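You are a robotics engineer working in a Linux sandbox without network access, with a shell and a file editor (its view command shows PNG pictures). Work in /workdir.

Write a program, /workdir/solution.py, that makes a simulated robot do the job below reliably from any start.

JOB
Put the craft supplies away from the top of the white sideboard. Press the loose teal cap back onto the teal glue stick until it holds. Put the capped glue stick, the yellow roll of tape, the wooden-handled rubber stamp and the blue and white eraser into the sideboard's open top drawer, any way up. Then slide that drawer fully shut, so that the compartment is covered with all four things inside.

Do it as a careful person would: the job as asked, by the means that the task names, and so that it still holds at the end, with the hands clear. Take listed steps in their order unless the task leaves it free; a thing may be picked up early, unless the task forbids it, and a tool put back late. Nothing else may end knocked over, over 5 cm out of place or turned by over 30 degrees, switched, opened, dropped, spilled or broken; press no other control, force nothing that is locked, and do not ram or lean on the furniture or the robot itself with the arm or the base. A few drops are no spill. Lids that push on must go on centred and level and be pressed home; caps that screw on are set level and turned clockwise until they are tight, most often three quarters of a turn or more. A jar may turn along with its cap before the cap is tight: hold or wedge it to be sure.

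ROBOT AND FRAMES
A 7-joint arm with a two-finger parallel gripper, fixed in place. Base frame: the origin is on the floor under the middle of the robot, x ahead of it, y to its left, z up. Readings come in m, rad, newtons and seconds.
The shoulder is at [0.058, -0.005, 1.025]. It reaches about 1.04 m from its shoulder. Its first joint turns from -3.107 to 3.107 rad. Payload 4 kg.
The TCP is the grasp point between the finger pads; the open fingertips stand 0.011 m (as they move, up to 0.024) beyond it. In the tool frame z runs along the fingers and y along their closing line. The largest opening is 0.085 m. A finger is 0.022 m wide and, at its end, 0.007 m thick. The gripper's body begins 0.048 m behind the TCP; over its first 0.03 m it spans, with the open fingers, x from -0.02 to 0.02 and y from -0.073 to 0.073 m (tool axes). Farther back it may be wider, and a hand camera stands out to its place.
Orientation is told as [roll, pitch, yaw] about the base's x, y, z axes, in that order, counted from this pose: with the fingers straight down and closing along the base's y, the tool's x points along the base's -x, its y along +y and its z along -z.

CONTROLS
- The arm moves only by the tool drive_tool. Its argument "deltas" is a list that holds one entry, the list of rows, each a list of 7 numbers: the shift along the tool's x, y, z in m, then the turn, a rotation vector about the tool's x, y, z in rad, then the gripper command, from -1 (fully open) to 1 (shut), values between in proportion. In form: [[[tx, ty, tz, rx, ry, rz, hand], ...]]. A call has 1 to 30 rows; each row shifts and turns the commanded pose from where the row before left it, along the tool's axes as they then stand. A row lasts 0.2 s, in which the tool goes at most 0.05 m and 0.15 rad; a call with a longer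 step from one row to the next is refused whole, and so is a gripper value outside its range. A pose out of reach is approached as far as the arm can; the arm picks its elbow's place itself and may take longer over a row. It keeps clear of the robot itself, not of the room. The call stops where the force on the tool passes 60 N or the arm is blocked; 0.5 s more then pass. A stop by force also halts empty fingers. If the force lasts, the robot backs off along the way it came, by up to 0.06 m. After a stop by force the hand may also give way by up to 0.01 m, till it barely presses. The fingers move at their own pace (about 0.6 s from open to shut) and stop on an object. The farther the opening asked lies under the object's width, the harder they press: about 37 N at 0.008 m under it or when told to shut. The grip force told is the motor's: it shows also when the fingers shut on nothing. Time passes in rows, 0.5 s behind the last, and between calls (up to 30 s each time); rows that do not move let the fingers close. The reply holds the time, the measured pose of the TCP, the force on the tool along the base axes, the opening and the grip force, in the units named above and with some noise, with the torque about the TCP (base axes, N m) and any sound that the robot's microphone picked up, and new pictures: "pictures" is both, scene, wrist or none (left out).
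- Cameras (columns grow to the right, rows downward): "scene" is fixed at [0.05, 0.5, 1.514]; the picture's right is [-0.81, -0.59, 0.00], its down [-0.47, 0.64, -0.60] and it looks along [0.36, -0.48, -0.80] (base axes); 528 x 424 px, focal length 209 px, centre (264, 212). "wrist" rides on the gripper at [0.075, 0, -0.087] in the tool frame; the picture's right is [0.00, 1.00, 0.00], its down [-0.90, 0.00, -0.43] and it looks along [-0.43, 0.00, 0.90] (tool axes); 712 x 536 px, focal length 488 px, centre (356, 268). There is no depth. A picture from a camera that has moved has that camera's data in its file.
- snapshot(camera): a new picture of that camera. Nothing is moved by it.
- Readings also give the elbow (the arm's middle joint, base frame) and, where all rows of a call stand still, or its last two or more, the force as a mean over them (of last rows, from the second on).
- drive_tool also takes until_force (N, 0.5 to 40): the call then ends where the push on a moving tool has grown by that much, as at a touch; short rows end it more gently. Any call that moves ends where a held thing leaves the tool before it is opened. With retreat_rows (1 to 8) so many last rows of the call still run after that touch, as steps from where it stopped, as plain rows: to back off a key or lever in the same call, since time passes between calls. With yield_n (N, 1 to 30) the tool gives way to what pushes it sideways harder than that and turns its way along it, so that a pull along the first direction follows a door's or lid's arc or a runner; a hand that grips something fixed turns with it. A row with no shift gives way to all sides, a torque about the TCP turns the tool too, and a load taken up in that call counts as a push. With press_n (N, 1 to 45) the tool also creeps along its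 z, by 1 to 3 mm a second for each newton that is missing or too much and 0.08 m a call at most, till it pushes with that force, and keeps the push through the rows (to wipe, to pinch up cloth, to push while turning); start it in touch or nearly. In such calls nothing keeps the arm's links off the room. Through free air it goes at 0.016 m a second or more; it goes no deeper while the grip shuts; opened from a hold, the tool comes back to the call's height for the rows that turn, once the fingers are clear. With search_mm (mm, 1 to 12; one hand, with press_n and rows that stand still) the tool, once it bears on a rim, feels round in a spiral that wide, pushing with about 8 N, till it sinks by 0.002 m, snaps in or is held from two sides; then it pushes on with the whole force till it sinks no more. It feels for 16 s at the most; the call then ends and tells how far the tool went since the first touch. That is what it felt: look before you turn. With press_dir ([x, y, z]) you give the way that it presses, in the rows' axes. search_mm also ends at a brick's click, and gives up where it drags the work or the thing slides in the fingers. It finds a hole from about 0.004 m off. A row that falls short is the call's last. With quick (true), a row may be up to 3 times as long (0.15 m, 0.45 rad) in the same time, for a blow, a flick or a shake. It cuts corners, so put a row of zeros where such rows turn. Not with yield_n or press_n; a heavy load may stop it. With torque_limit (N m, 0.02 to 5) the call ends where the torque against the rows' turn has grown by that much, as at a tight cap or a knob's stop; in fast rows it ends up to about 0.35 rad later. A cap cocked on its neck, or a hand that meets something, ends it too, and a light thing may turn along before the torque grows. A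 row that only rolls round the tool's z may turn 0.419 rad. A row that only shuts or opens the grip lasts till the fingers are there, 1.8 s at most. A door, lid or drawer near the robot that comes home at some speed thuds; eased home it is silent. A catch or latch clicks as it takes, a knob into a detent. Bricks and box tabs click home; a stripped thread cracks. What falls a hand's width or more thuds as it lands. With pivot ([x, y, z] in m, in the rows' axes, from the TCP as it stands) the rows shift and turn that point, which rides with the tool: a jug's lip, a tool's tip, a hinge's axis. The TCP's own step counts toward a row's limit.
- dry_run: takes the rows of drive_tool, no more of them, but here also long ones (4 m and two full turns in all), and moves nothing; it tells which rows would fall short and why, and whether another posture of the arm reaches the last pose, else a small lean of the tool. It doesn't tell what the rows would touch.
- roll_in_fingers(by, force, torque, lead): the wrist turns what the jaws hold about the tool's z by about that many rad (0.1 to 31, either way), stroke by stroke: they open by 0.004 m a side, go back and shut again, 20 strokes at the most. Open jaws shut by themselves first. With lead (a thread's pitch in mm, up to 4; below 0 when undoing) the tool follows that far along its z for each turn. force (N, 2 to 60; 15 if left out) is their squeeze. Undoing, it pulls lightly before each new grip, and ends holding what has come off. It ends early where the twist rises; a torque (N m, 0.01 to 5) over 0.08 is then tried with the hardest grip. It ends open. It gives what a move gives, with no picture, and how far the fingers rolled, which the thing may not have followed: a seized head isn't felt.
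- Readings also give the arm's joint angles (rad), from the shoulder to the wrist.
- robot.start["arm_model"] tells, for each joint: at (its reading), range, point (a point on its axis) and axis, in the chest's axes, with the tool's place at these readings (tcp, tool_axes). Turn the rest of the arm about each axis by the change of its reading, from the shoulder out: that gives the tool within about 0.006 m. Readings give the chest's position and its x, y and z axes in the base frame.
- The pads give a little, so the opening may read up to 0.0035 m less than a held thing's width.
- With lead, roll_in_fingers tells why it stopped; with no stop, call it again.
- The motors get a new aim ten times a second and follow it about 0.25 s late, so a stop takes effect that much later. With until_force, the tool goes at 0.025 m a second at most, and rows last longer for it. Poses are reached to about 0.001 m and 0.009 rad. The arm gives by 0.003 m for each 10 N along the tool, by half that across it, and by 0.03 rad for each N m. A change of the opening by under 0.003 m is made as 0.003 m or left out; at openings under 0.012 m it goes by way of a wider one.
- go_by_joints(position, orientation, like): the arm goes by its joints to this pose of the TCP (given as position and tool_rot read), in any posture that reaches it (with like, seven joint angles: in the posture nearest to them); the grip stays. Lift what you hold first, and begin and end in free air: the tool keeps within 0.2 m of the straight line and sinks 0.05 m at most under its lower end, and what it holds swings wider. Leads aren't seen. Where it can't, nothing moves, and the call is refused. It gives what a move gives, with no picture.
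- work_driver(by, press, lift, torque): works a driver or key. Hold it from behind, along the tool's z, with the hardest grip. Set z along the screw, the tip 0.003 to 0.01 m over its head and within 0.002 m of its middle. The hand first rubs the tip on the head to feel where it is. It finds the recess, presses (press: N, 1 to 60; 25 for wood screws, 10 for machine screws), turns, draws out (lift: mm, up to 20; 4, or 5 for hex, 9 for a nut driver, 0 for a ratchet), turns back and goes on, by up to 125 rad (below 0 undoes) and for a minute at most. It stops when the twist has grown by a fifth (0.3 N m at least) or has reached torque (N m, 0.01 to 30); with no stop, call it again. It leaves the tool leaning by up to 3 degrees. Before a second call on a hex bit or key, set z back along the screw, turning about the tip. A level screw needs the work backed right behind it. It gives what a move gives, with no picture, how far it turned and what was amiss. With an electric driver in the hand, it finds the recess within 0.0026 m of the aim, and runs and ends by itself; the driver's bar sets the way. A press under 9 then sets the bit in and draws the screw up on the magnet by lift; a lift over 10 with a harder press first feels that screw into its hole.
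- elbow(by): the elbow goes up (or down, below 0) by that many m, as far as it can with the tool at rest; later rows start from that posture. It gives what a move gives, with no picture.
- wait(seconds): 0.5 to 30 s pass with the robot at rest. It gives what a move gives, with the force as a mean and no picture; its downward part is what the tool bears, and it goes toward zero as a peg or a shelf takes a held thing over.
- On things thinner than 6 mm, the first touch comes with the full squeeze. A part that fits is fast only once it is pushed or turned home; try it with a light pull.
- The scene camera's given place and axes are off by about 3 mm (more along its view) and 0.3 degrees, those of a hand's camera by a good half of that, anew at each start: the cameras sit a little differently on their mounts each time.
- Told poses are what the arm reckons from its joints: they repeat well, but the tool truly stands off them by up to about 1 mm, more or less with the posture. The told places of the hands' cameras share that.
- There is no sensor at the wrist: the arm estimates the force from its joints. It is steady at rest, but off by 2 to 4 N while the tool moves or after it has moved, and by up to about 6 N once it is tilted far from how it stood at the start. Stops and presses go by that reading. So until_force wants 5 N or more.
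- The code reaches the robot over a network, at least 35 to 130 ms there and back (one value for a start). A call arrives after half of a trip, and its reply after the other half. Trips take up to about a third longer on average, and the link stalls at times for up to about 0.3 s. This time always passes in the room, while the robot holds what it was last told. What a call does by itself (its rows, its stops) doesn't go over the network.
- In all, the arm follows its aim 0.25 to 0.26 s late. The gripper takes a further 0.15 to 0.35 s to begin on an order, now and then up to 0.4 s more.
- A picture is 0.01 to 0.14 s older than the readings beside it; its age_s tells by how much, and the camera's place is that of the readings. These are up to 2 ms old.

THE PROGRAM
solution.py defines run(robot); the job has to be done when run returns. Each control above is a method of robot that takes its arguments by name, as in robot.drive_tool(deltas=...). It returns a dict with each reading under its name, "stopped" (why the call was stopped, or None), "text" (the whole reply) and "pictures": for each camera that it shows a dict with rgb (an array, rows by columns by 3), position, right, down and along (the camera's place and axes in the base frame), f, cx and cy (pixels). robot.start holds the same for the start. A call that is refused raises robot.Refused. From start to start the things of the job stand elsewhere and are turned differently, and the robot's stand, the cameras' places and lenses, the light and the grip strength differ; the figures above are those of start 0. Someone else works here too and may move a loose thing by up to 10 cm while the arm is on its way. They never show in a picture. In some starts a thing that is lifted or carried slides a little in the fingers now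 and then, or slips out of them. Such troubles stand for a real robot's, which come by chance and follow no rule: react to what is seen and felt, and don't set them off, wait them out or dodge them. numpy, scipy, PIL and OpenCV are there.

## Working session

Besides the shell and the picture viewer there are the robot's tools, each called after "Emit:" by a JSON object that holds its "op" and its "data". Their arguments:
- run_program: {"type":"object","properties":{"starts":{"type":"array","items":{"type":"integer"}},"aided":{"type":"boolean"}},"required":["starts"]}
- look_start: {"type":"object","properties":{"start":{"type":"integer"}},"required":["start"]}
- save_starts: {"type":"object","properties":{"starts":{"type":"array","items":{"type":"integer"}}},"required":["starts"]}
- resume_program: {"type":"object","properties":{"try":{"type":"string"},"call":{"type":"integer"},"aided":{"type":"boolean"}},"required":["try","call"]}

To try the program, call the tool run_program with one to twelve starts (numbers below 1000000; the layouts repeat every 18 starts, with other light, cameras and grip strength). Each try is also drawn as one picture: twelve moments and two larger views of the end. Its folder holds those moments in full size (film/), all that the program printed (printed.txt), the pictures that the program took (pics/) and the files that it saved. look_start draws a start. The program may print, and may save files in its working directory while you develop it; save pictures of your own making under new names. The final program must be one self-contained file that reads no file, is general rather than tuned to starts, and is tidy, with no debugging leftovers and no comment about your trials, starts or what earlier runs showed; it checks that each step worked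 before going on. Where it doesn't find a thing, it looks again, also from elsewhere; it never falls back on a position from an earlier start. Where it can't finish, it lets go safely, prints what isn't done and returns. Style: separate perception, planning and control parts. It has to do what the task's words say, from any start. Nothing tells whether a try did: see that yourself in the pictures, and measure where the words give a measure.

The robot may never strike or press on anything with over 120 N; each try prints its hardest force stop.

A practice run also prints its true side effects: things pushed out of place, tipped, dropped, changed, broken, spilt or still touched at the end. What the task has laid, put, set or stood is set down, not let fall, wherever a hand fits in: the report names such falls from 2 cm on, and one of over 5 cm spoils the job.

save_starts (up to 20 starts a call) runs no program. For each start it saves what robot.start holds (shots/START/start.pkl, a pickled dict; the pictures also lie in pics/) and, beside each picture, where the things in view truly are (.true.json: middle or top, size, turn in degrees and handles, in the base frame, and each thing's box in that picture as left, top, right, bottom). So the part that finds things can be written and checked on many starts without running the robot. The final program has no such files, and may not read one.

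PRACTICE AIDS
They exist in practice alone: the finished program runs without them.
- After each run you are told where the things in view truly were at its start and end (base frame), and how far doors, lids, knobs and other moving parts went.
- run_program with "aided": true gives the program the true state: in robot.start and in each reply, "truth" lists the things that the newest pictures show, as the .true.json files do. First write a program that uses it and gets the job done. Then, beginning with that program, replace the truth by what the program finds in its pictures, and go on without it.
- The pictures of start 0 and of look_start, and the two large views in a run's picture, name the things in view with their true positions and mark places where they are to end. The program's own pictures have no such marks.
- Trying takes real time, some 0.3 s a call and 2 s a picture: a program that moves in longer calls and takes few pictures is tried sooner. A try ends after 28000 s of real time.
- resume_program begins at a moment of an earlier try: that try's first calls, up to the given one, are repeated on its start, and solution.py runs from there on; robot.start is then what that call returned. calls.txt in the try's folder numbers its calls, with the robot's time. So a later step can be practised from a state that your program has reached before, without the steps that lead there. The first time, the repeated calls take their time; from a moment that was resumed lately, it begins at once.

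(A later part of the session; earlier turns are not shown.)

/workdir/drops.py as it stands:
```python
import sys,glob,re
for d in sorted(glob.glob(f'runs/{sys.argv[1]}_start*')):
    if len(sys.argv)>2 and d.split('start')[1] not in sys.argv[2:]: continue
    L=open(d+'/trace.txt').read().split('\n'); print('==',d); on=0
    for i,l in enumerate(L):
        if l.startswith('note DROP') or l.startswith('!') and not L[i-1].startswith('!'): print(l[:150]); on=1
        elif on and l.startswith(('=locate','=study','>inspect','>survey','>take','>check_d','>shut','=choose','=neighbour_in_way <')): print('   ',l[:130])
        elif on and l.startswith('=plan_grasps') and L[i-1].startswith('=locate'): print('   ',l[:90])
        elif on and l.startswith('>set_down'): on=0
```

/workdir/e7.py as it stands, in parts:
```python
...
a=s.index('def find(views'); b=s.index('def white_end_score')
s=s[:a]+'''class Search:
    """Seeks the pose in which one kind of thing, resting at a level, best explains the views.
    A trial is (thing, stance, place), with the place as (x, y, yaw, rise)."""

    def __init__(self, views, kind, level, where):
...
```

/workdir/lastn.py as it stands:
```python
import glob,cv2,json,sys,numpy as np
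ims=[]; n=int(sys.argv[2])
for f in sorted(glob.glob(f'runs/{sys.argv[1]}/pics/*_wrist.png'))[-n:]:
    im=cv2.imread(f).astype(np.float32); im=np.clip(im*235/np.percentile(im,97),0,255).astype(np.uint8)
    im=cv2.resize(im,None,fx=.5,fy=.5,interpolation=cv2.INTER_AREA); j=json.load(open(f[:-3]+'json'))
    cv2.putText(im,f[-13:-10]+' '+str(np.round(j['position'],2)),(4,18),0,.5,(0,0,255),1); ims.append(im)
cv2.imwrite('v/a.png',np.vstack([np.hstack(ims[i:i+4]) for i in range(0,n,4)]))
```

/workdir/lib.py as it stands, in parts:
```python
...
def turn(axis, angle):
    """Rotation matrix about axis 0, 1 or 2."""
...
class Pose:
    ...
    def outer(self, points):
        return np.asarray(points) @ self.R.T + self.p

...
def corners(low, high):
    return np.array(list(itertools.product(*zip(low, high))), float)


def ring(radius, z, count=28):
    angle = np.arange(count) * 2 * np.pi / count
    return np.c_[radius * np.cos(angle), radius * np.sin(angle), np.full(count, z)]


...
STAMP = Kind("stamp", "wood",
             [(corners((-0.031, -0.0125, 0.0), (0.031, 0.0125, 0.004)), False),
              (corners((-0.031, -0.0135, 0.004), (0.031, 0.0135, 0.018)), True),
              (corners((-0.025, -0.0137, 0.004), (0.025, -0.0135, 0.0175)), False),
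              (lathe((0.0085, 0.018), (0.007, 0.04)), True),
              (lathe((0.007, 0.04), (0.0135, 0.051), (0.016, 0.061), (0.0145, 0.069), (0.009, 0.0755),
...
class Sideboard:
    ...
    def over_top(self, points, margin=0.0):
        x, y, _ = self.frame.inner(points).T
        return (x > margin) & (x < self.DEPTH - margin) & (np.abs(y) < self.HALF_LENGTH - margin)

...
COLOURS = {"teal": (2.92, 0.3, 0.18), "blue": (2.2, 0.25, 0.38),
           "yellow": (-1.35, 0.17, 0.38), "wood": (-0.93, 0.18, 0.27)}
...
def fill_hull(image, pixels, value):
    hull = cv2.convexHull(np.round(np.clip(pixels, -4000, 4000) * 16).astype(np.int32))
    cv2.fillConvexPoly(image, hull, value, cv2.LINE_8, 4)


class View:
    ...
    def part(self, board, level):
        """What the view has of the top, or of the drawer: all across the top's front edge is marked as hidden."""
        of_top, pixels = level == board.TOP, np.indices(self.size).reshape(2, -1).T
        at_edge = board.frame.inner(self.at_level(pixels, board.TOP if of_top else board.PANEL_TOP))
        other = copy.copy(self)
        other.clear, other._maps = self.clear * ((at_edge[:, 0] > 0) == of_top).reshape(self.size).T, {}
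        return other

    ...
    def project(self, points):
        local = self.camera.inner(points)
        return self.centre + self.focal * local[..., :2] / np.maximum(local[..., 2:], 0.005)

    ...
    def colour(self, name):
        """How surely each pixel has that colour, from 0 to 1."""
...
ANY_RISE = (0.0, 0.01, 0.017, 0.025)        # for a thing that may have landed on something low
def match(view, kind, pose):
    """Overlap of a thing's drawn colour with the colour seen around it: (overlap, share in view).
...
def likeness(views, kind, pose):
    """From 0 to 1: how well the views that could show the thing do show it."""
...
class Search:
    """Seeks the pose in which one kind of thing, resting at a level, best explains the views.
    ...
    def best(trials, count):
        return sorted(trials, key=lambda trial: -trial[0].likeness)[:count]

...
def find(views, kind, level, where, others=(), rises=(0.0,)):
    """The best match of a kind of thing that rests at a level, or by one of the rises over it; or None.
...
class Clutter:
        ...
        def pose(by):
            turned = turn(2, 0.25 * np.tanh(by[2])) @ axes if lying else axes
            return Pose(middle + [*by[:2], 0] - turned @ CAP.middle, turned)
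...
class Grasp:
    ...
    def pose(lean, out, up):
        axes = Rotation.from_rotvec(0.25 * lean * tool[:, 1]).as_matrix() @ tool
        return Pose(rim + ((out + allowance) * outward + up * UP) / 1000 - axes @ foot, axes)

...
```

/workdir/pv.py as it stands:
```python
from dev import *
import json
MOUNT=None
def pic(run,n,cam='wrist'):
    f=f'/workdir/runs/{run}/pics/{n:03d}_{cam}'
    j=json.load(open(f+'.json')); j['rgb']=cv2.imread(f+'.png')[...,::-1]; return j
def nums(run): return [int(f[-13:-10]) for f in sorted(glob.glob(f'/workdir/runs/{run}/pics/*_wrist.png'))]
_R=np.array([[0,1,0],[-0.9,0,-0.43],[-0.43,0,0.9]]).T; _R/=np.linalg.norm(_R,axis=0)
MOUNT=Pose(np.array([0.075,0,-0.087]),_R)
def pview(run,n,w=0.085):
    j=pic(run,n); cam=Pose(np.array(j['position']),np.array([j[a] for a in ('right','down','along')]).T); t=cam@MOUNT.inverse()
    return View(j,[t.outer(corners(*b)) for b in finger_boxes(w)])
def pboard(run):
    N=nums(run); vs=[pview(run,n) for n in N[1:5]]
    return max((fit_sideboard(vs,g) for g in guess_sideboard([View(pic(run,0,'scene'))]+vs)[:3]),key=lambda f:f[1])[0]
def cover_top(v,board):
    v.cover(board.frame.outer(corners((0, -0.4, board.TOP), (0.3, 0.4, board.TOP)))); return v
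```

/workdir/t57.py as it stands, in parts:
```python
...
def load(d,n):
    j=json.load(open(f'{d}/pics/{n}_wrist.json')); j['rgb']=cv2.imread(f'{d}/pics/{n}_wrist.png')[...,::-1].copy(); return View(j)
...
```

Emit:
{"op": "run_program", "data": {"starts": [7,8,9,12,14], "aided": true}}

```text
start 7: the program ran to its end; ended at 556 s after 212 calls; force stops 0; side effects: none; picture: runs/059_start7/film.png
truly, at the start (base frame, m): glue stick middle [0.443, 0.526, 0.842], turned 44.0 degrees; washi tape roll middle [0.53, 0.638, 0.807], turned 44.0 degrees; top sideboard drawer inside top [0.431, 0.389, 0.576], turned -45.0 degrees; rubber stamp middle [0.841, 0.319, 0.839], turned 99.0 degrees; eraser middle [0.563, 0.373, 0.806], turned 60.0 degrees; top sideboard drawer middle [0.388, 0.345, 0.628], slid to 0.28 (shut 0.0, open 0.348)
truly, at the end (base frame, m): rubber stamp middle [0.874, 0.337, 0.828], turned 122.0 degrees; top sideboard drawer middle [0.586, 0.543, 0.628], slid to 0.0 (shut 0.0, open 0.348); kitchen scale middle [0.436, 0.776, 0.809], turned -45.0 degrees
truly, parts that move: top sideboard drawer slides from 0 (shut) to 348 (open) mm: 280 at the start, -0 to 280 on the way, 0 at the end; kitchen scale tare button slides from 0 (shut) to 2 (open) mm: -0 at the start, -0 to -0 on the way, -0 at the end; Advent journal cover turns from 0 (shut) to 175 (open) degrees: -0 at the start, -0 to -0 on the way, -0 at the end; middle sideboard drawer slides from 0 (shut) to 348 (open) mm: 0 at the start, 0 to 0 on the way, 0 at the end; book press crank turns from 0 (shut) to 2520 (open) degrees: 0.1 at the start, 0.1 to 0.1 on the way, 0.1 at the end; book press platen slides from 0 (shut) to 56 (open) mm: 0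 at the start, 0 to 0 on the way, 0 at the end
DROP glue stick  [0.01 0.08 0.9 ]
Trying again: the glue stick slipped out of the fingers.
DROP stamp  [ 0.18 -0.34  0.89]
Trying again: the stamp slipped out of the fingers.
Trying again: the fingers did not close on the eraser as they should.
The stamp shows neither in the drawer nor on the top.
Not done: the stamp is not in the drawer.

start 8: the program ran to its end; ended at 572 s after 235 calls; force stops 0; side effects: glue stick was dropped, not set down; picture: runs/059_start8/film.png
truly, at the start (base frame, m): glue stick middle [0.708, 0.09, 0.842], turned -98.0 degrees; washi tape roll middle [0.838, 0.114, 0.807], turned 87.0 degrees; top sideboard drawer inside top [0.58, 0.07, 0.576], turned -90.0 degrees; rubber stamp middle [0.903, -0.07, 0.839], turned 84.0 degrees; eraser middle [0.742, -0.1, 0.806], turned 109.0 degrees; top sideboard drawer middle [0.518, 0.07, 0.628], slid to 0.28 (shut 0.0, open 0.348)
truly, at the end (base frame, m): top sideboard drawer middle [0.798, 0.07, 0.628], slid to -0.0 (shut 0.0, open 0.348); kitchen scale tare button middle [0.712, 0.369, 0.819], slid to -0.0 (shut 0.0, open 0.002); kitchen scale middle [0.798, 0.424, 0.809], turned -90.0 degrees; measuring jug middle [0.968, 0.214, 0.872], turned -60.0 degrees; art brush middle [0.972, 0.027, 0.924], turned 94.0 degrees
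truly, parts that move: top sideboard drawer slides from 0 (shut) to 348 (open) mm: 280 at the start, -0 to 280 on the way, -0 at the end; kitchen scale tare button slides from 0 (shut) to 2 (open) mm: -0 at the start, -0 to -0 on the way, -0 at the end; Advent journal cover turns from 0 (shut) to 175 (open) degrees: -0 at the start, -0 to -0 on the way, -0 at the end; water mister trigger turns from 0 (shut) to 20 (open) degrees: -0 at the start, -0 to -0 on the way, -0 at the end; middle sideboard drawer slides from 0 (shut) to 348 (open) mm: 0 at the start, 0 to 0 on the way, 0 at the end; right sideboard door turns from 0 (shut) to 108 (open) degrees: 0 at the start, 0 to 0 on the way, 0 at the end
DROP glue stick  [0.05 0.03 0.88]
Trying again: the glue stick slipped out of the fingers.
Trying again: the tape slipped out of the fingers.
Trying again: the tape has been moved.
Trying again: the tape slipped out of the fingers.
DROP stamp  [ 0.28 -0.14  0.88]
Trying again: the stamp slipped out of the fingers.
Trying again: the stamp is not where it was.
Trying again: the stamp slipped out of the fingers.
All done.

start 9: the program ran to its end; ended at 270 s after 111 calls; force stops 0; side effects: glue stick was dropped, not set down; picture: runs/059_start9/film.png
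truly, at the start (base frame, m): glue stick middle [0.706, 0.202, 0.842], turned 42.0 degrees; washi tape roll middle [0.764, 0.2, 0.807], turned 17.0 degrees; top sideboard drawer inside top [0.58, 0.17, 0.576], turned -90.0 degrees; rubber stamp middle [0.792, 0.043, 0.839], turned 97.0 degrees; eraser middle [0.878, -0.087, 0.806], turned -151.0 degrees; top sideboard drawer middle [0.518, 0.17, 0.628], slid to 0.28 (shut 0.0, open 0.348); sponge middle [0.728, -0.21, 0.816]; glue stick cap middle [0.684, 0.15, 0.812], turned 0.0 degrees
truly, at the end (base frame, m): top sideboard drawer middle [0.798, 0.17, 0.628], slid to -0.0 (shut 0.0, open 0.348); kitchen scale tare button middle [0.666, 0.385, 0.819], slid to -0.0 (shut 0.0, open 0.002); kitchen scale middle [0.752, 0.44, 0.809], turned -90.0 degrees; measuring jug middle [0.921, 0.23, 0.872], turned -60.0 degrees; art brush middle [0.926, 0.043, 0.924], turned 94.0 degrees; water mister middle [0.962, 0.44, 0.912], turned -90.0 degrees; art brush middle [0.937, 0.05, 0.926], turned 98.0 degrees; tall glass middle [0.94, 0.028, 0.875], turned 0.0 degrees; art brush middle [0.954, 0.045, 0.926], turned 50.0 degrees
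truly, parts that move: top sideboard drawer slides from 0 (shut) to 348 (open) mm: 280 at the start, -0 to 280 on the way, -0 at the end; kitchen scale tare button slides from 0 (shut) to 2 (open) mm: -0 at the start, -0 to -0 on the way, -0 at the end; book press crank turns from 0 (shut) to 2520 (open) degrees: 0.1 at the start, 0.1 to 0.1 on the way, 0.1 at the end; Advent journal cover turns from 0 (shut) to 175 (open) degrees: -0 at the start, -0 to -0 on the way, -0 at the end; middle sideboard drawer slides from 0 (shut) to 348 (open) mm: 0 at the start, 0 to 0 on the way, 0 at the end; left sideboard door turns from 0 (shut) to 108 (open) degrees: 0 at the start, 0 to 0 on the way, 0 at the end
DROP glue stick  [0.04 0.05 0.89]
Trying again: the glue stick slipped out of the fingers.
DROP stamp  [ 0.16 -0.12  0.85]
All done.

start 12: the program ran to its end; ended at 294 s after 126 calls; force stops 0; side effects: glue stick was dropped, not set down; picture: runs/059_start12/film.png
truly, at the start (base frame, m): glue stick middle [0.26, -0.658, 0.842], turned 30.0 degrees; washi tape roll middle [0.465, -0.471, 0.807], turned -179.0 degrees; rubber stamp middle [0.48, -0.632, 0.839], turned 44.0 degrees; eraser middle [0.211, -0.857, 0.806], turned 123.0 degrees; top sideboard drawer middle [0.239, -0.494, 0.628], slid to 0.28 (shut 0.0, open 0.348)
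truly, at the end (base frame, m): top sideboard drawer middle [0.437, -0.692, 0.628], slid to -0.0 (shut 0.0, open 0.348); sponge middle [0.119, -0.911, 0.816]; kitchen scale middle [0.651, -0.524, 0.809], turned -135.0 degrees; measuring jug middle [0.624, -0.792, 0.872], turned -105.0 degrees
truly, parts that move: top sideboard drawer slides from 0 (shut) to 348 (open) mm: 280 at the start, -0 to 280 on the way, -0 at the end; kitchen scale tare button slides from 0 (shut) to 2 (open) mm: -0 at the start, -0 to -0 on the way, -0 at the end; Advent journal cover turns from 0 (shut) to 175 (open) degrees: -0 at the start, -0 to -0 on the way, -0 at the end; middle sideboard drawer slides from 0 (shut) to 348 (open) mm: 0 at the start, 0 to 0 on the way, 0 at the end; book press crank turns from 0 (shut) to 2520 (open) degrees: 0.1 at the start, 0.1 to 0.1 on the way, 0.1 at the end; book press platen slides from 0 (shut) to 56 (open) mm: 0 at the start, 0 to 0 on the way, 0 at the end; left sideboard door turns from 0 (shut) to 108 (open) degrees: 0 at the start, 0 to 0 on the way, 0 at the end
DROP glue stick  [-0.03 -0.09  0.88]
Trying again: the glue stick slipped out of the fingers.
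DROP stamp  [0.12 0.06 0.87]
Trying again: the stamp slipped out of the fingers.
All done.

start 14: the program ran to its end; ended at 364 s after 149 calls; force stops 0; side effects: none; picture: runs/059_start14/film.png
truly, at the start (base frame, m): glue stick middle [0.695, 0.17, 0.842], turned -30.0 degrees; washi tape roll middle [0.694, 0.237, 0.807], turned 23.0 degrees; top sideboard drawer inside top [0.58, 0.27, 0.576], turned -90.0 degrees; rubber stamp middle [0.83, 0.116, 0.839], turned 83.0 degrees; eraser middle [0.774, -0.009, 0.806], turned 75.0 degrees; top sideboard drawer middle [0.518, 0.27, 0.628], slid to 0.28 (shut 0.0, open 0.348)
truly, at the end (base frame, m): top sideboard drawer middle [0.798, 0.27, 0.628], slid to -0.0 (shut 0.0, open 0.348); kitchen scale tare button middle [0.712, 0.357, 0.819], slid to -0.0 (shut 0.0, open 0.002); kitchen scale middle [0.798, 0.412, 0.809], turned -90.0 degrees; measuring jug middle [0.968, 0.201, 0.872], turned -60.0 degrees; sponge middle [0.728, -0.11, 0.816]
truly, parts that move: top sideboard drawer slides from 0 (shut) to 348 (open) mm: 280 at the start, -0 to 280 on the way, -0 at the end; kitchen scale tare button slides from 0 (shut) to 2 (open) mm: -0 at the start, -0 to -0 on the way, -0 at the end; book press platen slides from 0 (shut) to 56 (open) mm: 0 at the start, 0 to 0 on the way, 0 at the end; Advent journal cover turns from 0 (shut) to 175 (open) degrees: -0 at the start, -0 to -0 on the way, -0 at the end; middle sideboard drawer slides from 0 (shut) to 348 (open) mm: 0 at the start, 0 to 0 on the way, 0 at the end; left sideboard door turns from 0 (shut) to 108 (open) degrees: 0 at the start, 0 to 0 on the way, 0 at the end
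DROP glue stick  [ 0.04 -0.08  0.9 ]
Trying again: the glue stick slipped out of the fingers.
DROP stamp  [ 0.17 -0.15  0.89]
Trying again: the stamp slipped out of the fingers.
All done.
```

```bash
cd /workdir && python drops.py 059 2>/dev/null | cut -c1-140 | head -70; python lastn.py 059_start7 20; python - <<'E'
import pickle,numpy as np,cv2
L=pickle.load(open('runs/059_start7/log.pkl','rb'))
last=None
for i,(n,r) in enumerate(L):
    for t in r.get('truth',[]):
        if t['name']=='rubber stamp' and t['centre']!=last: last=t['centre']; print(i,n,{k:v for k,v in t.items() if k not in('box','name')})
E
```

```text
== runs/059_start12
note DROP glue stick  [-0.0309, -0.0927, 0.8835]
!set_down Trouble the glue stick slipped out of the fingers
    >inspect_drawer _ 0
    =locate <glue stick [0.2313, -0.6907, 0.589] up0.00 L0.75>
    =plan_grasps [<grasp <[0.229, -0.6823, 0.6045] [-1.28, 0.65, -0.0]> 0.025 0.051 cr12.8> <g
    =locate <tape [0.467, -0.4707, 0.8075] up1.00 L0.68>
    =locate <tape [0.467, -0.4707, 0.8075] up1.00 L0.68>
    =plan_grasps [<grasp <[0.4645, -0.4677, 0.8272] [-0.87, 0.25, -0.0]> 0.041 0.067 cr0.0> <g
    >take _ tape _
    =locate <tape [0.467, -0.4707, 0.8075] up1.00 L0.68>
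    =choose_grasp <grasp <[0.4645, -0.4677, 0.8272] [-0.87, 0.25, -0.0]> 0.041 0.067 cr0.0>
    =choose_grasp <grasp <[0.4638, -0.468, 0.8272] [-0.87, 0.25, -0.0]> 0.041 0.067 cr0.0>
note DROP stamp  [0.1238, 0.0579, 0.8712]
!set_down Trouble the stamp slipped out of the fingers
    >survey _ 0
    =study <stamp [0.4642, -0.6357, 0.839] up1.00 L0.90>
    =locate <stamp [0.4642, -0.6357, 0.839] up1.00 L0.90>
    =locate <stamp [0.4642, -0.6357, 0.839] up1.00 L0.90>
    =plan_grasps [<grasp <[0.4636, -0.6348, 0.864] [-1.0, 0.35, 0.0]> 0.032 0.058 cr0.0> <gras
    >take _ stamp _
    =locate <stamp [0.4642, -0.6357, 0.839] up1.00 L0.90>
    =choose_grasp <grasp <[0.4636, -0.6348, 0.864] [-1.0, 0.35, 0.0]> 0.032 0.058 cr0.0>
    =choose_grasp <grasp <[0.4645, -0.6346, 0.864] [-1.0, 0.35, 0.0]> 0.032 0.058 cr0.0>
== runs/059_start14
note DROP glue stick  [0.0386, -0.076, 0.8993]
!set_down Trouble the glue stick slipped out of the fingers
    >survey _ 0
    >inspect_drawer _ 0
    =locate <glue stick [0.4576, 0.1493, 0.589] up0.00 L0.72>
    =plan_grasps [<grasp <[0.481, 0.1623, 0.604] [0.05, -0.15, 0.0]> 0.026 0.052 cr0.3> <grasp
    =locate <glue stick [0.4576, 0.1493, 0.589] up0.00 L0.72>
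    =plan_grasps [<grasp <[0.481, 0.1623, 0.604] [0.05, -0.15, 0.0]> 0.026 0.052 cr0.3> <grasp
    >take _ glue stick _
    =locate <glue stick [0.4576, 0.1493, 0.589] up0.00 L0.72>
    =choose_grasp <grasp <[0.481, 0.1623, 0.604] [0.05, -0.15, 0.0]> 0.026 0.052 cr0.3>
    =choose_grasp <grasp <[0.4814, 0.1629, 0.6031] [0.02, -0.05, -0.0]> 0.026 0.052 cr0.2>
note DROP stamp  [0.172, -0.1454, 0.8859]
!set_down Trouble the stamp slipped out of the fingers
    >survey _ 0
    =study <stamp [0.8049, 0.1238, 0.839] up1.00 L0.90>
    =locate <stamp [0.8049, 0.1238, 0.839] up1.00 L0.90>
    =locate <stamp [0.8049, 0.1238, 0.839] up1.00 L0.90>
    =plan_grasps [<grasp <[0.8038, 0.1236, 0.864] [0.14, 0.35, -0.0]> 0.032 0.058 cr0.0> <gras
    >take _ stamp _
    =locate <stamp [0.8049, 0.1238, 0.839] up1.00 L0.90>
    =choose_grasp <grasp <[0.8038, 0.1236, 0.864] [0.14, 0.35, -0.0]> 0.032 0.058 cr0.0>
    =choose_grasp <grasp <[0.804, 0.1235, 0.864] [0.14, 0.35, -0.0]> 0.032 0.058 cr0.0>
== runs/059_start7
note DROP glue stick  [0.0065, 0.0801, 0.8977]
!set_down Trouble the glue stick slipped out of the fingers
    >inspect_drawer _ 0
    =locate <glue stick [0.3558, 0.4161, 0.589] up0.00 L0.76>
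    =plan_grasps [<grasp <[0.3531, 0.4135, 0.6046] [0.8, 0.25, 0.0]> 0.025 0.051 cr0.0> <grasp
    =locate <glue stick [0.3558, 0.4161, 0.589] up0.00 L0.76>
    =plan_grasps [<grasp <[0.3531, 0.4135, 0.6046] [0.8, 0.25, 0.0]> 0.025 0.051 cr0.0> <grasp
    >take _ glue stick _
    =locate <glue stick [0.3558, 0.4161, 0.589] up0.00 L0.76>
    =choose_grasp <grasp <[0.3531, 0.4135, 0.6046] [0.8, 0.25, 0.0]> 0.025 0.051 cr0.0>
    =choose_grasp <grasp <[0.3532, 0.4133, 0.6046] [0.78, 0.25, 0.0]> 0.025 0.051 cr0.0>
note DROP stamp  [0.1845, -0.3395, 0.8927]
!set_down Trouble the stamp slipped out of the fingers
    >survey _ 0
    >inspect_drawer _ 0
    >survey _ 0.12
    >survey _ -0.1
    >inspect_drawer _ 0.07
    >inspect_drawer _ -0.07
!locate Missing the stamp was not found
    =locate <eraser [0.5591, 0.3735, 0.806] up1.00 L0.73>
0 start {'centre': [0.841, 0.319, 0.839], 'size': [0.062, 0.032, 0.078], 'yaw': 99.0, 'tilt': 0, 'foot_top_z': [0.8, 0.878], 'handles': [[0.841, 0.319, 0.861]]}
17 91 {'centre': [0.874, 0.337, 0.828], 'size': [0.062, 0.032, 0.078], 'yaw': 122.0, 'tilt': 67, 'foot_top_z': [0.798, 0.857], 'handles': [[0.891, 0.347, 0.836]]}
```

View /workdir/v/a.png

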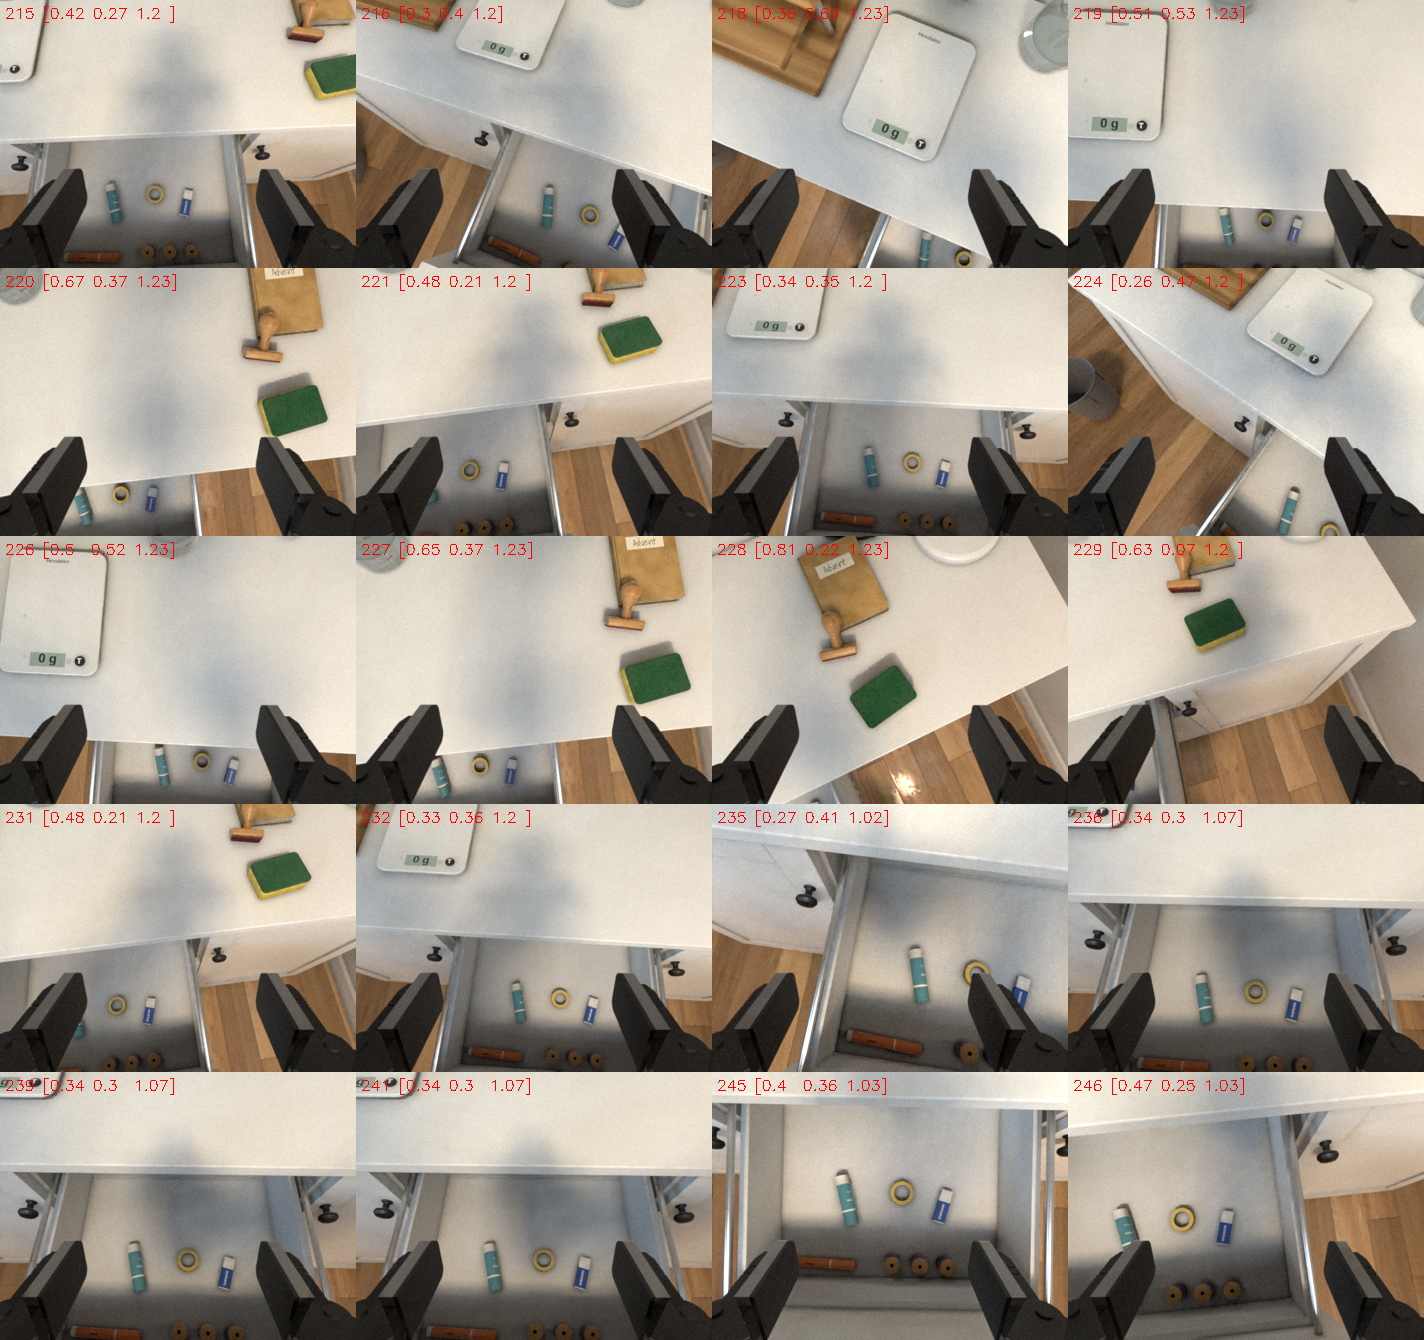

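```bash
cd /workdir && python drops.py 059 8 2>/dev/null | cut -c1-140 | tail -42; for s in 7 14 8 9; do echo == $s; grep -E -A14 "^=choose_grasp <grasp.*0.02[56] 0.05" runs/059_start$s/trace.txt | grep -E " 5 t.* w0.0[23]" | cut -c1-70 | tail -3; done
```

```text
    =choose_grasp <grasp <[0.6875, 0.0455, 0.8272] [0.0, 0.25, 0.0]> 0.041 0.067 cr0.0>
    =choose_grasp <grasp <[0.6881, 0.0452, 0.8272] [0.0, 0.25, 0.0]> 0.041 0.067 cr0.0>
!set_down Trouble the tape slipped out of the fingers
    >inspect_drawer _ 0
    =locate <tape [0.5344, 0.0233, 0.5835] up1.00 L0.78>
    =plan_grasps [<grasp <[0.5305, 0.0233, 0.6032] [0.0, 0.25, 0.0]> 0.041 0.067 cr0.0> <grasp
    =locate <tape [0.5344, 0.0233, 0.5835] up1.00 L0.78>
    =plan_grasps [<grasp <[0.5305, 0.0233, 0.6032] [0.0, 0.25, 0.0]> 0.041 0.067 cr0.0> <grasp
    >take _ tape _
    =locate <tape [0.5344, 0.0233, 0.5835] up1.00 L0.78>
    =choose_grasp <grasp <[0.5305, 0.0233, 0.6032] [0.0, 0.25, 0.0]> 0.041 0.067 cr0.0>
    =choose_grasp <grasp <[0.5312, 0.0239, 0.6032] [0.0, 0.25, 0.0]> 0.041 0.067 cr0.0>
note DROP stamp  [0.2766, -0.1378, 0.8837]
!set_down Trouble the stamp slipped out of the fingers
    >survey _ 0
    =study <stamp [0.9325, -0.0477, 0.8405] up0.05 L0.66 RISE0.025>
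    =locate <stamp [0.9325, -0.0477, 0.8405] up0.05 L0.66 RISE0.025>
    =locate <stamp [0.9325, -0.0477, 0.8405] up0.05 L0.66 RISE0.025>
    =plan_grasps [<grasp <[0.9413, -0.0603, 0.861] [-0.2, 0.75, 0.0]> 0.032 0.058 cr0.2> <gras
    >take _ stamp _
    =locate <stamp [0.9325, -0.0477, 0.8405] up0.05 L0.66 RISE0.025>
    =choose_grasp <grasp <[0.9413, -0.0603, 0.861] [-0.2, 0.75, 0.0]> 0.032 0.058 cr0.2>
!take Trouble the stamp is not where it was
    >survey _ 0
    =study <stamp [0.9422, -0.0467, 0.8155] up0.05 L0.84>
    =locate <stamp [0.9422, -0.0467, 0.8155] up0.05 L0.84>
    =locate <stamp [0.9422, -0.0467, 0.8155] up0.05 L0.84>
    =plan_grasps [<grasp <[0.9503, -0.0593, 0.8275] [-0.22, 0.75, 0.0]> 0.032 0.058 cr0.6> <gr
    >take _ stamp _
    =locate <stamp [0.9422, -0.0467, 0.8155] up0.05 L0.84>
    =choose_grasp <grasp <[0.9503, -0.0593, 0.8275] [-0.22, 0.75, 0.0]> 0.032 0.058 cr0.6>
    =choose_grasp <grasp <[0.9476, -0.0588, 0.8275] [-0.22, 0.75, 0.0]> 0.032 0.058 cr0.4>
!set_down Trouble the stamp slipped out of the fingers
    >inspect_drawer _ 0
    =locate <stamp [0.4881, 0.0535, 0.615] up1.00 L0.93>
    =plan_grasps [<grasp <[0.4883, 0.0535, 0.6402] [0.06, -0.05, 0.0]> 0.032 0.058 cr0.0> <gra
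    =locate <stamp [0.4881, 0.0535, 0.615] up1.00 L0.93>
    =plan_grasps [<grasp <[0.4883, 0.0535, 0.6402] [0.06, -0.05, 0.0]> 0.032 0.058 cr0.0> <gra
    >take _ stamp _
    =locate <stamp [0.4881, 0.0535, 0.615] up1.00 L0.93>
    =choose_grasp <grasp <[0.4883, 0.0535, 0.6402] [0.06, -0.05, 0.0]> 0.032 0.058 cr0.0>
    =choose_grasp <grasp <[0.4887, 0.0535, 0.6402] [0.03, 0.05, -0.0]> 0.032 0.058 cr0.1>
== 7
  #14 5 t41.7 p[0.5863, 0.5197, 0.8276] w0.0253 F[-1.41, 1.38, -0.05] 
  #48 5 t102.8 p[0.3547, 0.4128, 0.6056] w0.025 F[-0.81, -0.65, 1.64] 
== 14
  #14 5 t49.5 p[0.7291, 0.1176, 0.8284] w0.026 F[2.1, -0.55, 0.9] q[-0
  #56 5 t134.7 p[0.479, 0.1639, 0.6032] w0.0264 F[0.2, -0.98, -1.45] q
== 8
  #14 5 t50.8 p[0.7261, 0.141, 0.8276] w0.0252 F[0.42, -1.71, -0.12] q
== 9
  #14 5 t44.3 p[0.6773, 0.1471, 0.8295] w0.0262 F[-1.67, -1.72, 0.57] 
```

```bash
cd /workdir && cat > t62.py <<'E'
from pv import *
run='059_start7'; ims=[]
for n in (220,227,228,229):
    v=pview(run,n); c=v.project(np.array([0.874,0.337,0.828])).astype(int); x0,y0=max(c[0]-90,0),max(c[1]-110,0)
    s=np.s_[y0:y0+180,x0:x0+180]
    d=np.arctan2(v.chroma[...,1],v.chroma[...,0]); m=np.linalg.norm(v.chroma,axis=2)
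    dd=cv2.applyColorMap((np.clip((d+1.4)/.9,0,1)*255).astype(np.uint8),cv2.COLORMAP_JET)*(m>.25)[...,None]
    col=[v.rgb[s][...,::-1].astype(np.uint8),dd[s].astype(np.uint8),np.repeat((v.colour('wood')[s]*255).astype(np.uint8)[...,None],3,2)]
    ims.append(np.vstack([cv2.resize(a,(300,300),interpolation=cv2.INTER_NEAREST) for a in col]))
cv2.imwrite('v/a.png',np.hstack(ims))
vs=[pview(run,n) for n in (220,227,228,229)]
STAMP.stances.append((turn(0,1.17),2*np.pi))
S=Search(vs,STAMP,0.8,lambda p:np.linalg.norm(p-[0.874,0.337,0.828])<.05)
for t in S.best(S.run((0.,),ring(.3*STAMP.span,0,6)),3): print(t[0].likeness,t[1],t[2],[np.round(match(v,STAMP,t[0].pose),2) for v in vs])
E
python t62.py
```

```text
0.3344824116042254 2 [0.8832 0.3637 3.5693 0.    ] [array([0.42, 1.  ]), array([0.41, 1.  ]), array([0.34, 1.  ]), array([0.27, 1.  ])]
0.2951683237990648 0 [0.8919 0.3453 5.0236 0.    ] [array([0.23, 1.  ]), array([0.24, 1.  ]), array([0.4, 1. ]), array([0.32, 1.  ])]
```

View /workdir/v/a.png

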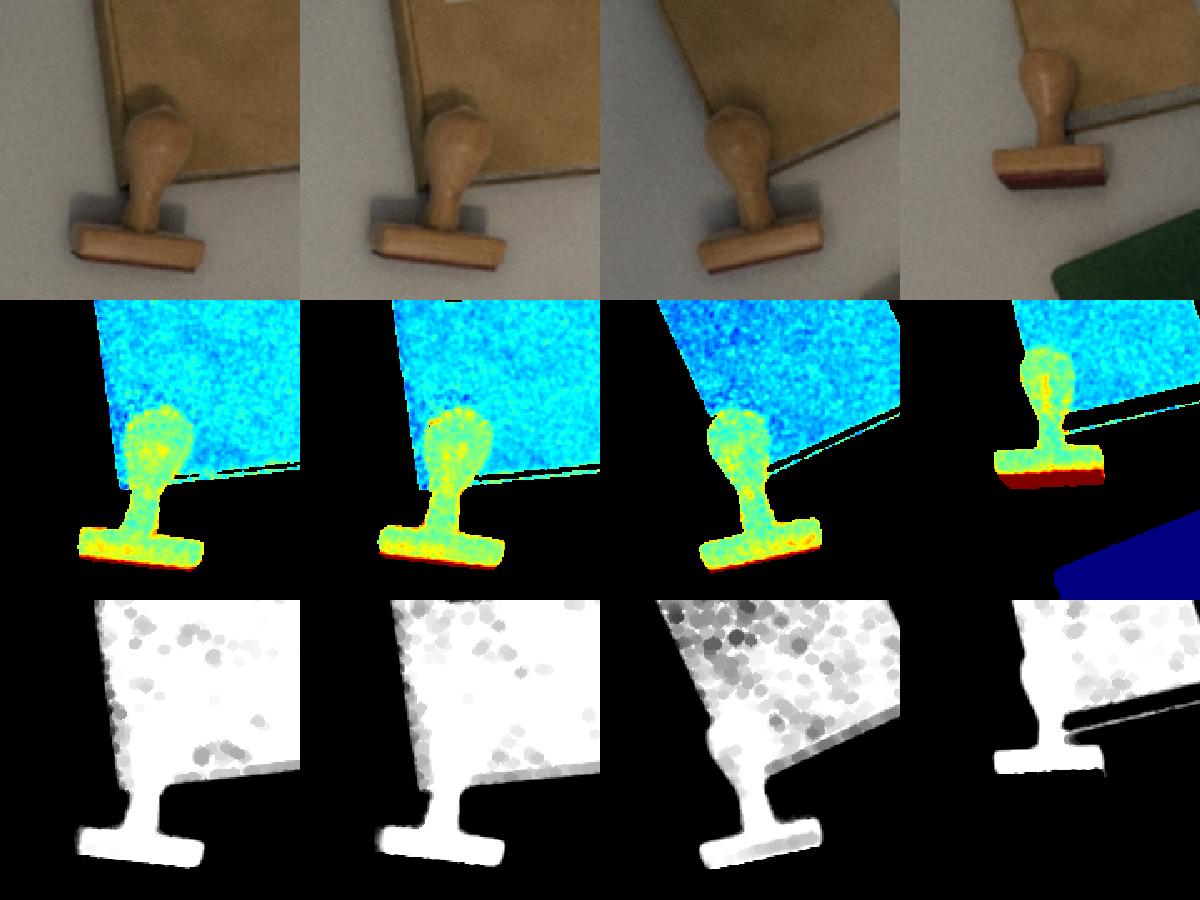

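```bash
cd /workdir && cat > t63.py <<'E'
from pv import *
import os
runs=sorted(os.path.basename(d) for d in glob.glob('runs/05[0-2]_start*')+glob.glob('runs/04[89]_start*'))[int(sys.argv[1])::2]
data={}
for run in runs:
    try:
        board=pboard(run); N=nums(run); vs=[pview(run,n).part(board,board.TOP) for n in N[1:5]]
        t=find(vs,STAMP,.8,lambda p:board.over_top(p,-.01))
    except Exception as e: print(run,e); continue
    if not t: print(run,'none'); continue
    data[run]=(board,t.pose,t.likeness)
    hs=[];hj=[]
    for v in vs:
        d=np.arctan2(v.chroma[...,1],v.chroma[...,0]); m=np.zeros(d.shape,np.uint8)
        for P,c in STAMP.parts:
            if c: fill_hull(m,v.project(t.pose.outer(P)),1)
        m=cv2.erode(m,np.ones((5,5),np.uint8))*v.clear*(v.colour('wood')>.5)
        if m.sum()>200: hs.append(np.percentile(d[m>0],[10,50,90]))
        m=np.zeros(d.shape,np.uint8); fill_hull(m,v.project(board.frame.outer(corners((.2,-.5,.82),(.4,-.3,.82)))),1)
        m=m*v.clear*(np.linalg.norm(v.chroma,axis=2)>.3)*(np.abs(d+1.1)<.3)
        if m.sum()>3000: hj.append(np.median(d[m>0]))
    print(run,round(t.likeness,2),'stamp',np.round([h[1] for h in hs],2),'spread',np.round(np.mean([h-h[1] for h in hs],0)[::2],2),'journal',np.round(hj,2),flush=True)
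pickle.dump(data,open(f'st{sys.argv[1]}.pkl','wb'))
E
(timeout 560 python t63.py 0 > o0.txt 2>&1 &); timeout 560 python t63.py 1 > o1.txt 2>&1; sleep 10; cat o0.txt o1.txt | cut -c5-
```

```text
start152 0.88 stamp [-0.94 -0.94 -0.94] spread [-0.02  0.04] journal [-1.09 -1.09]
start154 0.87 stamp [-0.95 -0.94 -0.95] spread [-0.03  0.06] journal [-1.09 -1.1 ]
start156 0.88 stamp [-0.94 -0.94 -0.94] spread [-0.05  0.06] journal [-1.09 -1.09]
start158 0.87 stamp [-0.94 -0.93 -0.92 -0.94] spread [-0.03  0.05] journal [-1.07 -1.09]
start160 0.91 stamp [-0.96 -0.95 -0.95] spread [-0.03  0.04] journal [-1.1  -1.12]
start162 0.88 stamp [-0.96 -0.95 -0.94] spread [-0.04  0.06] journal [-1.08 -1.11]
start159 [Errno 2] No such file or directory: '/workdir/runs/049_start159/pics/000_scene.json'
start170 0.79 stamp [-0.93 -0.94 -0.93] spread [-0.03  0.04] journal [-1.1 -1.1]
start172 0.86 stamp [-0.96 -0.96 -0.94] spread [-0.03  0.06] journal [-1.1  -1.11]
start174 0.9 stamp [-0.96 -0.96 -0.96] spread [-0.03  0.05] journal [-1.1  -1.11]
start176 0.88 stamp [-0.94 -0.95 -0.93 -0.94] spread [-0.03  0.05] journal [-1.09 -1.1 ]
start178 0.88 stamp [-0.94 -0.93 -0.94] spread [-0.03  0.05] journal [-1.08 -1.09]
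start180 0.88 stamp [-0.95 -0.95 -0.94] spread [-0.02  0.05] journal [-1.09 -1.12]
start182 0.87 stamp [-0.94] spread [-0.04  0.05] journal [-1.08 -1.09]
start184 0.88 stamp [-0.94 -0.93 -0.93] spread [-0.04  0.07] journal [-1.09 -1.11]
start186 0.69 stamp [-0.94] spread [-0.04  0.05] journal []
start188 0.88 stamp [-0.94 -0.94 -0.95] spread [-0.03  0.04] journal [-1.09 -1.1 ]
start190 0.88 stamp [-0.97 -0.96 -0.96] spread [-0.03  0.05] journal [-1.1  -1.11]
start197 0.84 stamp [-0.94 -0.92 -0.93] spread [-0.02  0.06] journal [-1.1  -1.11]
start153 0.89 stamp [-0.94 -0.95 -0.94 -0.93] spread [-0.04  0.06] journal [-1.09 -1.11]
start155 0.89 stamp [-0.94 -0.95 -0.94] spread [-0.02  0.04] journal [-1.1  -1.11]
start157 0.88 stamp [-0.94 -0.94 -0.92 -0.93] spread [-0.04  0.06] journal [-1.07 -1.09]
start159 0.88 stamp [-0.96 -0.94 -0.95 -0.95] spread [-0.03  0.05] journal [-1.09 -1.11]
start161 0.83 stamp [-0.96 -0.95 -0.95] spread [-0.02  0.06] journal [-1.1  -1.11]
start163 0.88 stamp [-0.94 -0.94 -0.94] spread [-0.04  0.04] journal []
start140 [Errno 2] No such file or directory: '/workdir/runs/050_start140/pics/000_scene.json'
start171 0.89 stamp [-0.95 -0.95 -0.94 -0.94] spread [-0.04  0.06] journal [-1.09 -1.1 ]
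start173 0.89 stamp [-0.96 -0.95 -0.95] spread [-0.02  0.05] journal []
start175 0.89 stamp [-0.95 -0.96 -0.95 -0.94] spread [-0.04  0.06] journal [-1.1  -1.09]
start177 0.87 stamp [-0.96 -0.95 -0.95] spread [-0.04  0.05] journal [-1.09 -1.09]
start179 0.84 stamp [-0.96 -0.95 -0.95] spread [-0.03  0.05] journal [-1.1  -1.14]
start181 0.87 stamp [-0.94 -0.94 -0.94] spread [-0.03  0.04] journal []
start183 0.89 stamp [-0.95 -0.94 -0.93] spread [-0.02  0.05] journal [-1.09 -1.1 ]
start185 0.89 stamp [-0.95 -0.94 -0.95] spread [-0.03  0.06] journal []
start187 0.85 stamp [-0.94 -0.95] spread [-0.02  0.04] journal [-1.1  -1.11]
start189 0.89 stamp [-0.96 -0.96 -0.96 -0.94] spread [-0.03  0.05] journal [-1.08 -1.12]
start195 0.88 stamp [-0.94 -0.94 -0.95] spread [-0.04  0.05] journal [-1.1 -1.1]
start199 0.87 stamp [-0.94 -0.94 -0.93] spread [-0.03  0.05] journal [-1.1]
```

```bash
cd /workdir && cat > t64.py <<'E'
from pv import *
import lib,pickle
data=pickle.load(open(f'st{sys.argv[1]}.pkl','rb'))
sets=[(-0.93,0.18,0.27),(-0.88,0.145,0.27),(-0.87,0.135,0.27)]
def ev(vs,pose):
    out=[]
    for c in sets:
        lib.COLOURS['wood']=c
        for v in vs: v._maps={}
        out.append(likeness(vs,STAMP,pose))
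    lib.COLOURS['wood']=sets[0]
    for v in vs: v._maps={}
    return np.round(out,2)
if sys.argv[1]=='0':
    vs=[pview('059_start7',n) for n in (220,227,228,229)]
    STAMP.stances.append((turn(0,1.17),2*np.pi))
    for c in sets:
        lib.COLOURS['wood']=c
        for v in vs: v._maps={}
        S=Search(vs,STAMP,0.8,lambda p:np.linalg.norm(p-[0.874,0.337,0.828])<.05)
        T=S.run(ANY_RISE,np.zeros((1,3))); print(c,[(round(t[0].likeness,2),t[1],np.round(t[2],3)) for t in S.best(T,2)])
    STAMP.stances.pop(); lib.COLOURS['wood']=sets[0]
for run,(board,pose,l) in data.items():
    N=nums(run); vs=[pview(run,n).part(board,board.TOP) for n in N[1:5]]
    a=ev(vs,pose)
    vs=[pview(run,n).part(board,board.FLOOR) for n in N[-2:]]
    t=find(vs,STAMP,board.FLOOR,board.over_drawer)
    print(run,a,ev(vs,t.pose) if t else None,flush=True)
E
(timeout 560 python t64.py 0 > o0.txt 2>&1 &); timeout 560 python t64.py 1 > o1.txt 2>&1; sleep 25; cat o0.txt o1.txt | cut -c1-200
```

```text
(-0.93, 0.18, 0.27) []
(-0.88, 0.145, 0.27) [(0.74, 4, array([0.874, 0.338, 2.122, 0.   ])), (0.74, 4, array([0.874, 0.338, 2.115, 0.   ]))]
(-0.87, 0.135, 0.27) [(0.76, 4, array([0.874, 0.339, 2.13 , 0.   ])), (0.76, 4, array([0.874, 0.339, 2.108, 0.   ]))]
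048_start152 [0.88 0.88 0.88] [0.88 0.88 0.88]
048_start154 [0.87 0.87 0.87] [0.91 0.91 0.91]
048_start156 [0.88 0.88 0.88] [0.91 0.92 0.92]
048_start158 [0.87 0.87 0.87] [0.89 0.89 0.89]
048_start160 [0.91 0.91 0.91] [0.92 0.92 0.92]
048_start162 [0.88 0.88 0.87] [0.91 0.91 0.91]
051_start170 [0.79 0.79 0.79] [0.89 0.89 0.89]
051_start172 [0.86 0.86 0.86] [0.88 0.88 0.88]
051_start174 [0.9  0.91 0.9 ] [0.92 0.92 0.92]
051_start176 [0.88 0.88 0.88] [0.9 0.9 0.9]
051_start178 [0.88 0.88 0.88] [0.88 0.88 0.88]
051_start180 [0.88 0.88 0.88] [0.89 0.9  0.9 ]
052_start182 [0.87 0.88 0.88] [0.88 0.88 0.88]
052_start184 [0.88 0.88 0.88] [0.84 0.84 0.84]
052_start186 [0.69 0.69 0.69] [0.9 0.9 0.9]
052_start188 [0.88 0.88 0.88] [0.89 0.89 0.89]
052_start190 [0.88 0.88 0.88] [0.91 0.91 0.91]
052_start197 [0.84 0.84 0.84] [0.9 0.9 0.9]
048_start153 [0.89 0.89 0.89] [0.88 0.88 0.88]
048_start155 [0.89 0.89 0.89] [0.91 0.92 0.92]
048_start157 [0.88 0.88 0.88] [0.91 0.91 0.91]
048_start159 [0.88 0.88 0.88] [0.9 0.9 0.9]
048_start161 [0.83 0.83 0.83] [0.92 0.92 0.92]
048_start163 [0.88 0.87 0.87] [0.81 0.82 0.81]
051_start171 [0.89 0.89 0.89] [0.91 0.91 0.9 ]
051_start173 [0.89 0.89 0.89] None
051_start175 [0.89 0.89 0.89] [0.89 0.89 0.89]
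051_start177 [0.87 0.87 0.87] [0.89 0.89 0.89]
051_start179 [0.84 0.84 0.84] [0.86 0.86 0.86]
051_start181 [0.87 0.87 0.87] [0.89 0.89 0.89]
052_start183 [0.89 0.89 0.89] [0.91 0.91 0.91]
052_start185 [0.89 0.89 0.89] [0.89 0.89 0.89]
052_start187 [0.85 0.89 0.9 ] [0.92 0.92 0.92]
052_start189 [0.89 0.89 0.88] [0.89 0.89 0.89]
052_start195 [0.88 0.88 0.88] None
052_start199 [0.87 0.87 0.87] None
```

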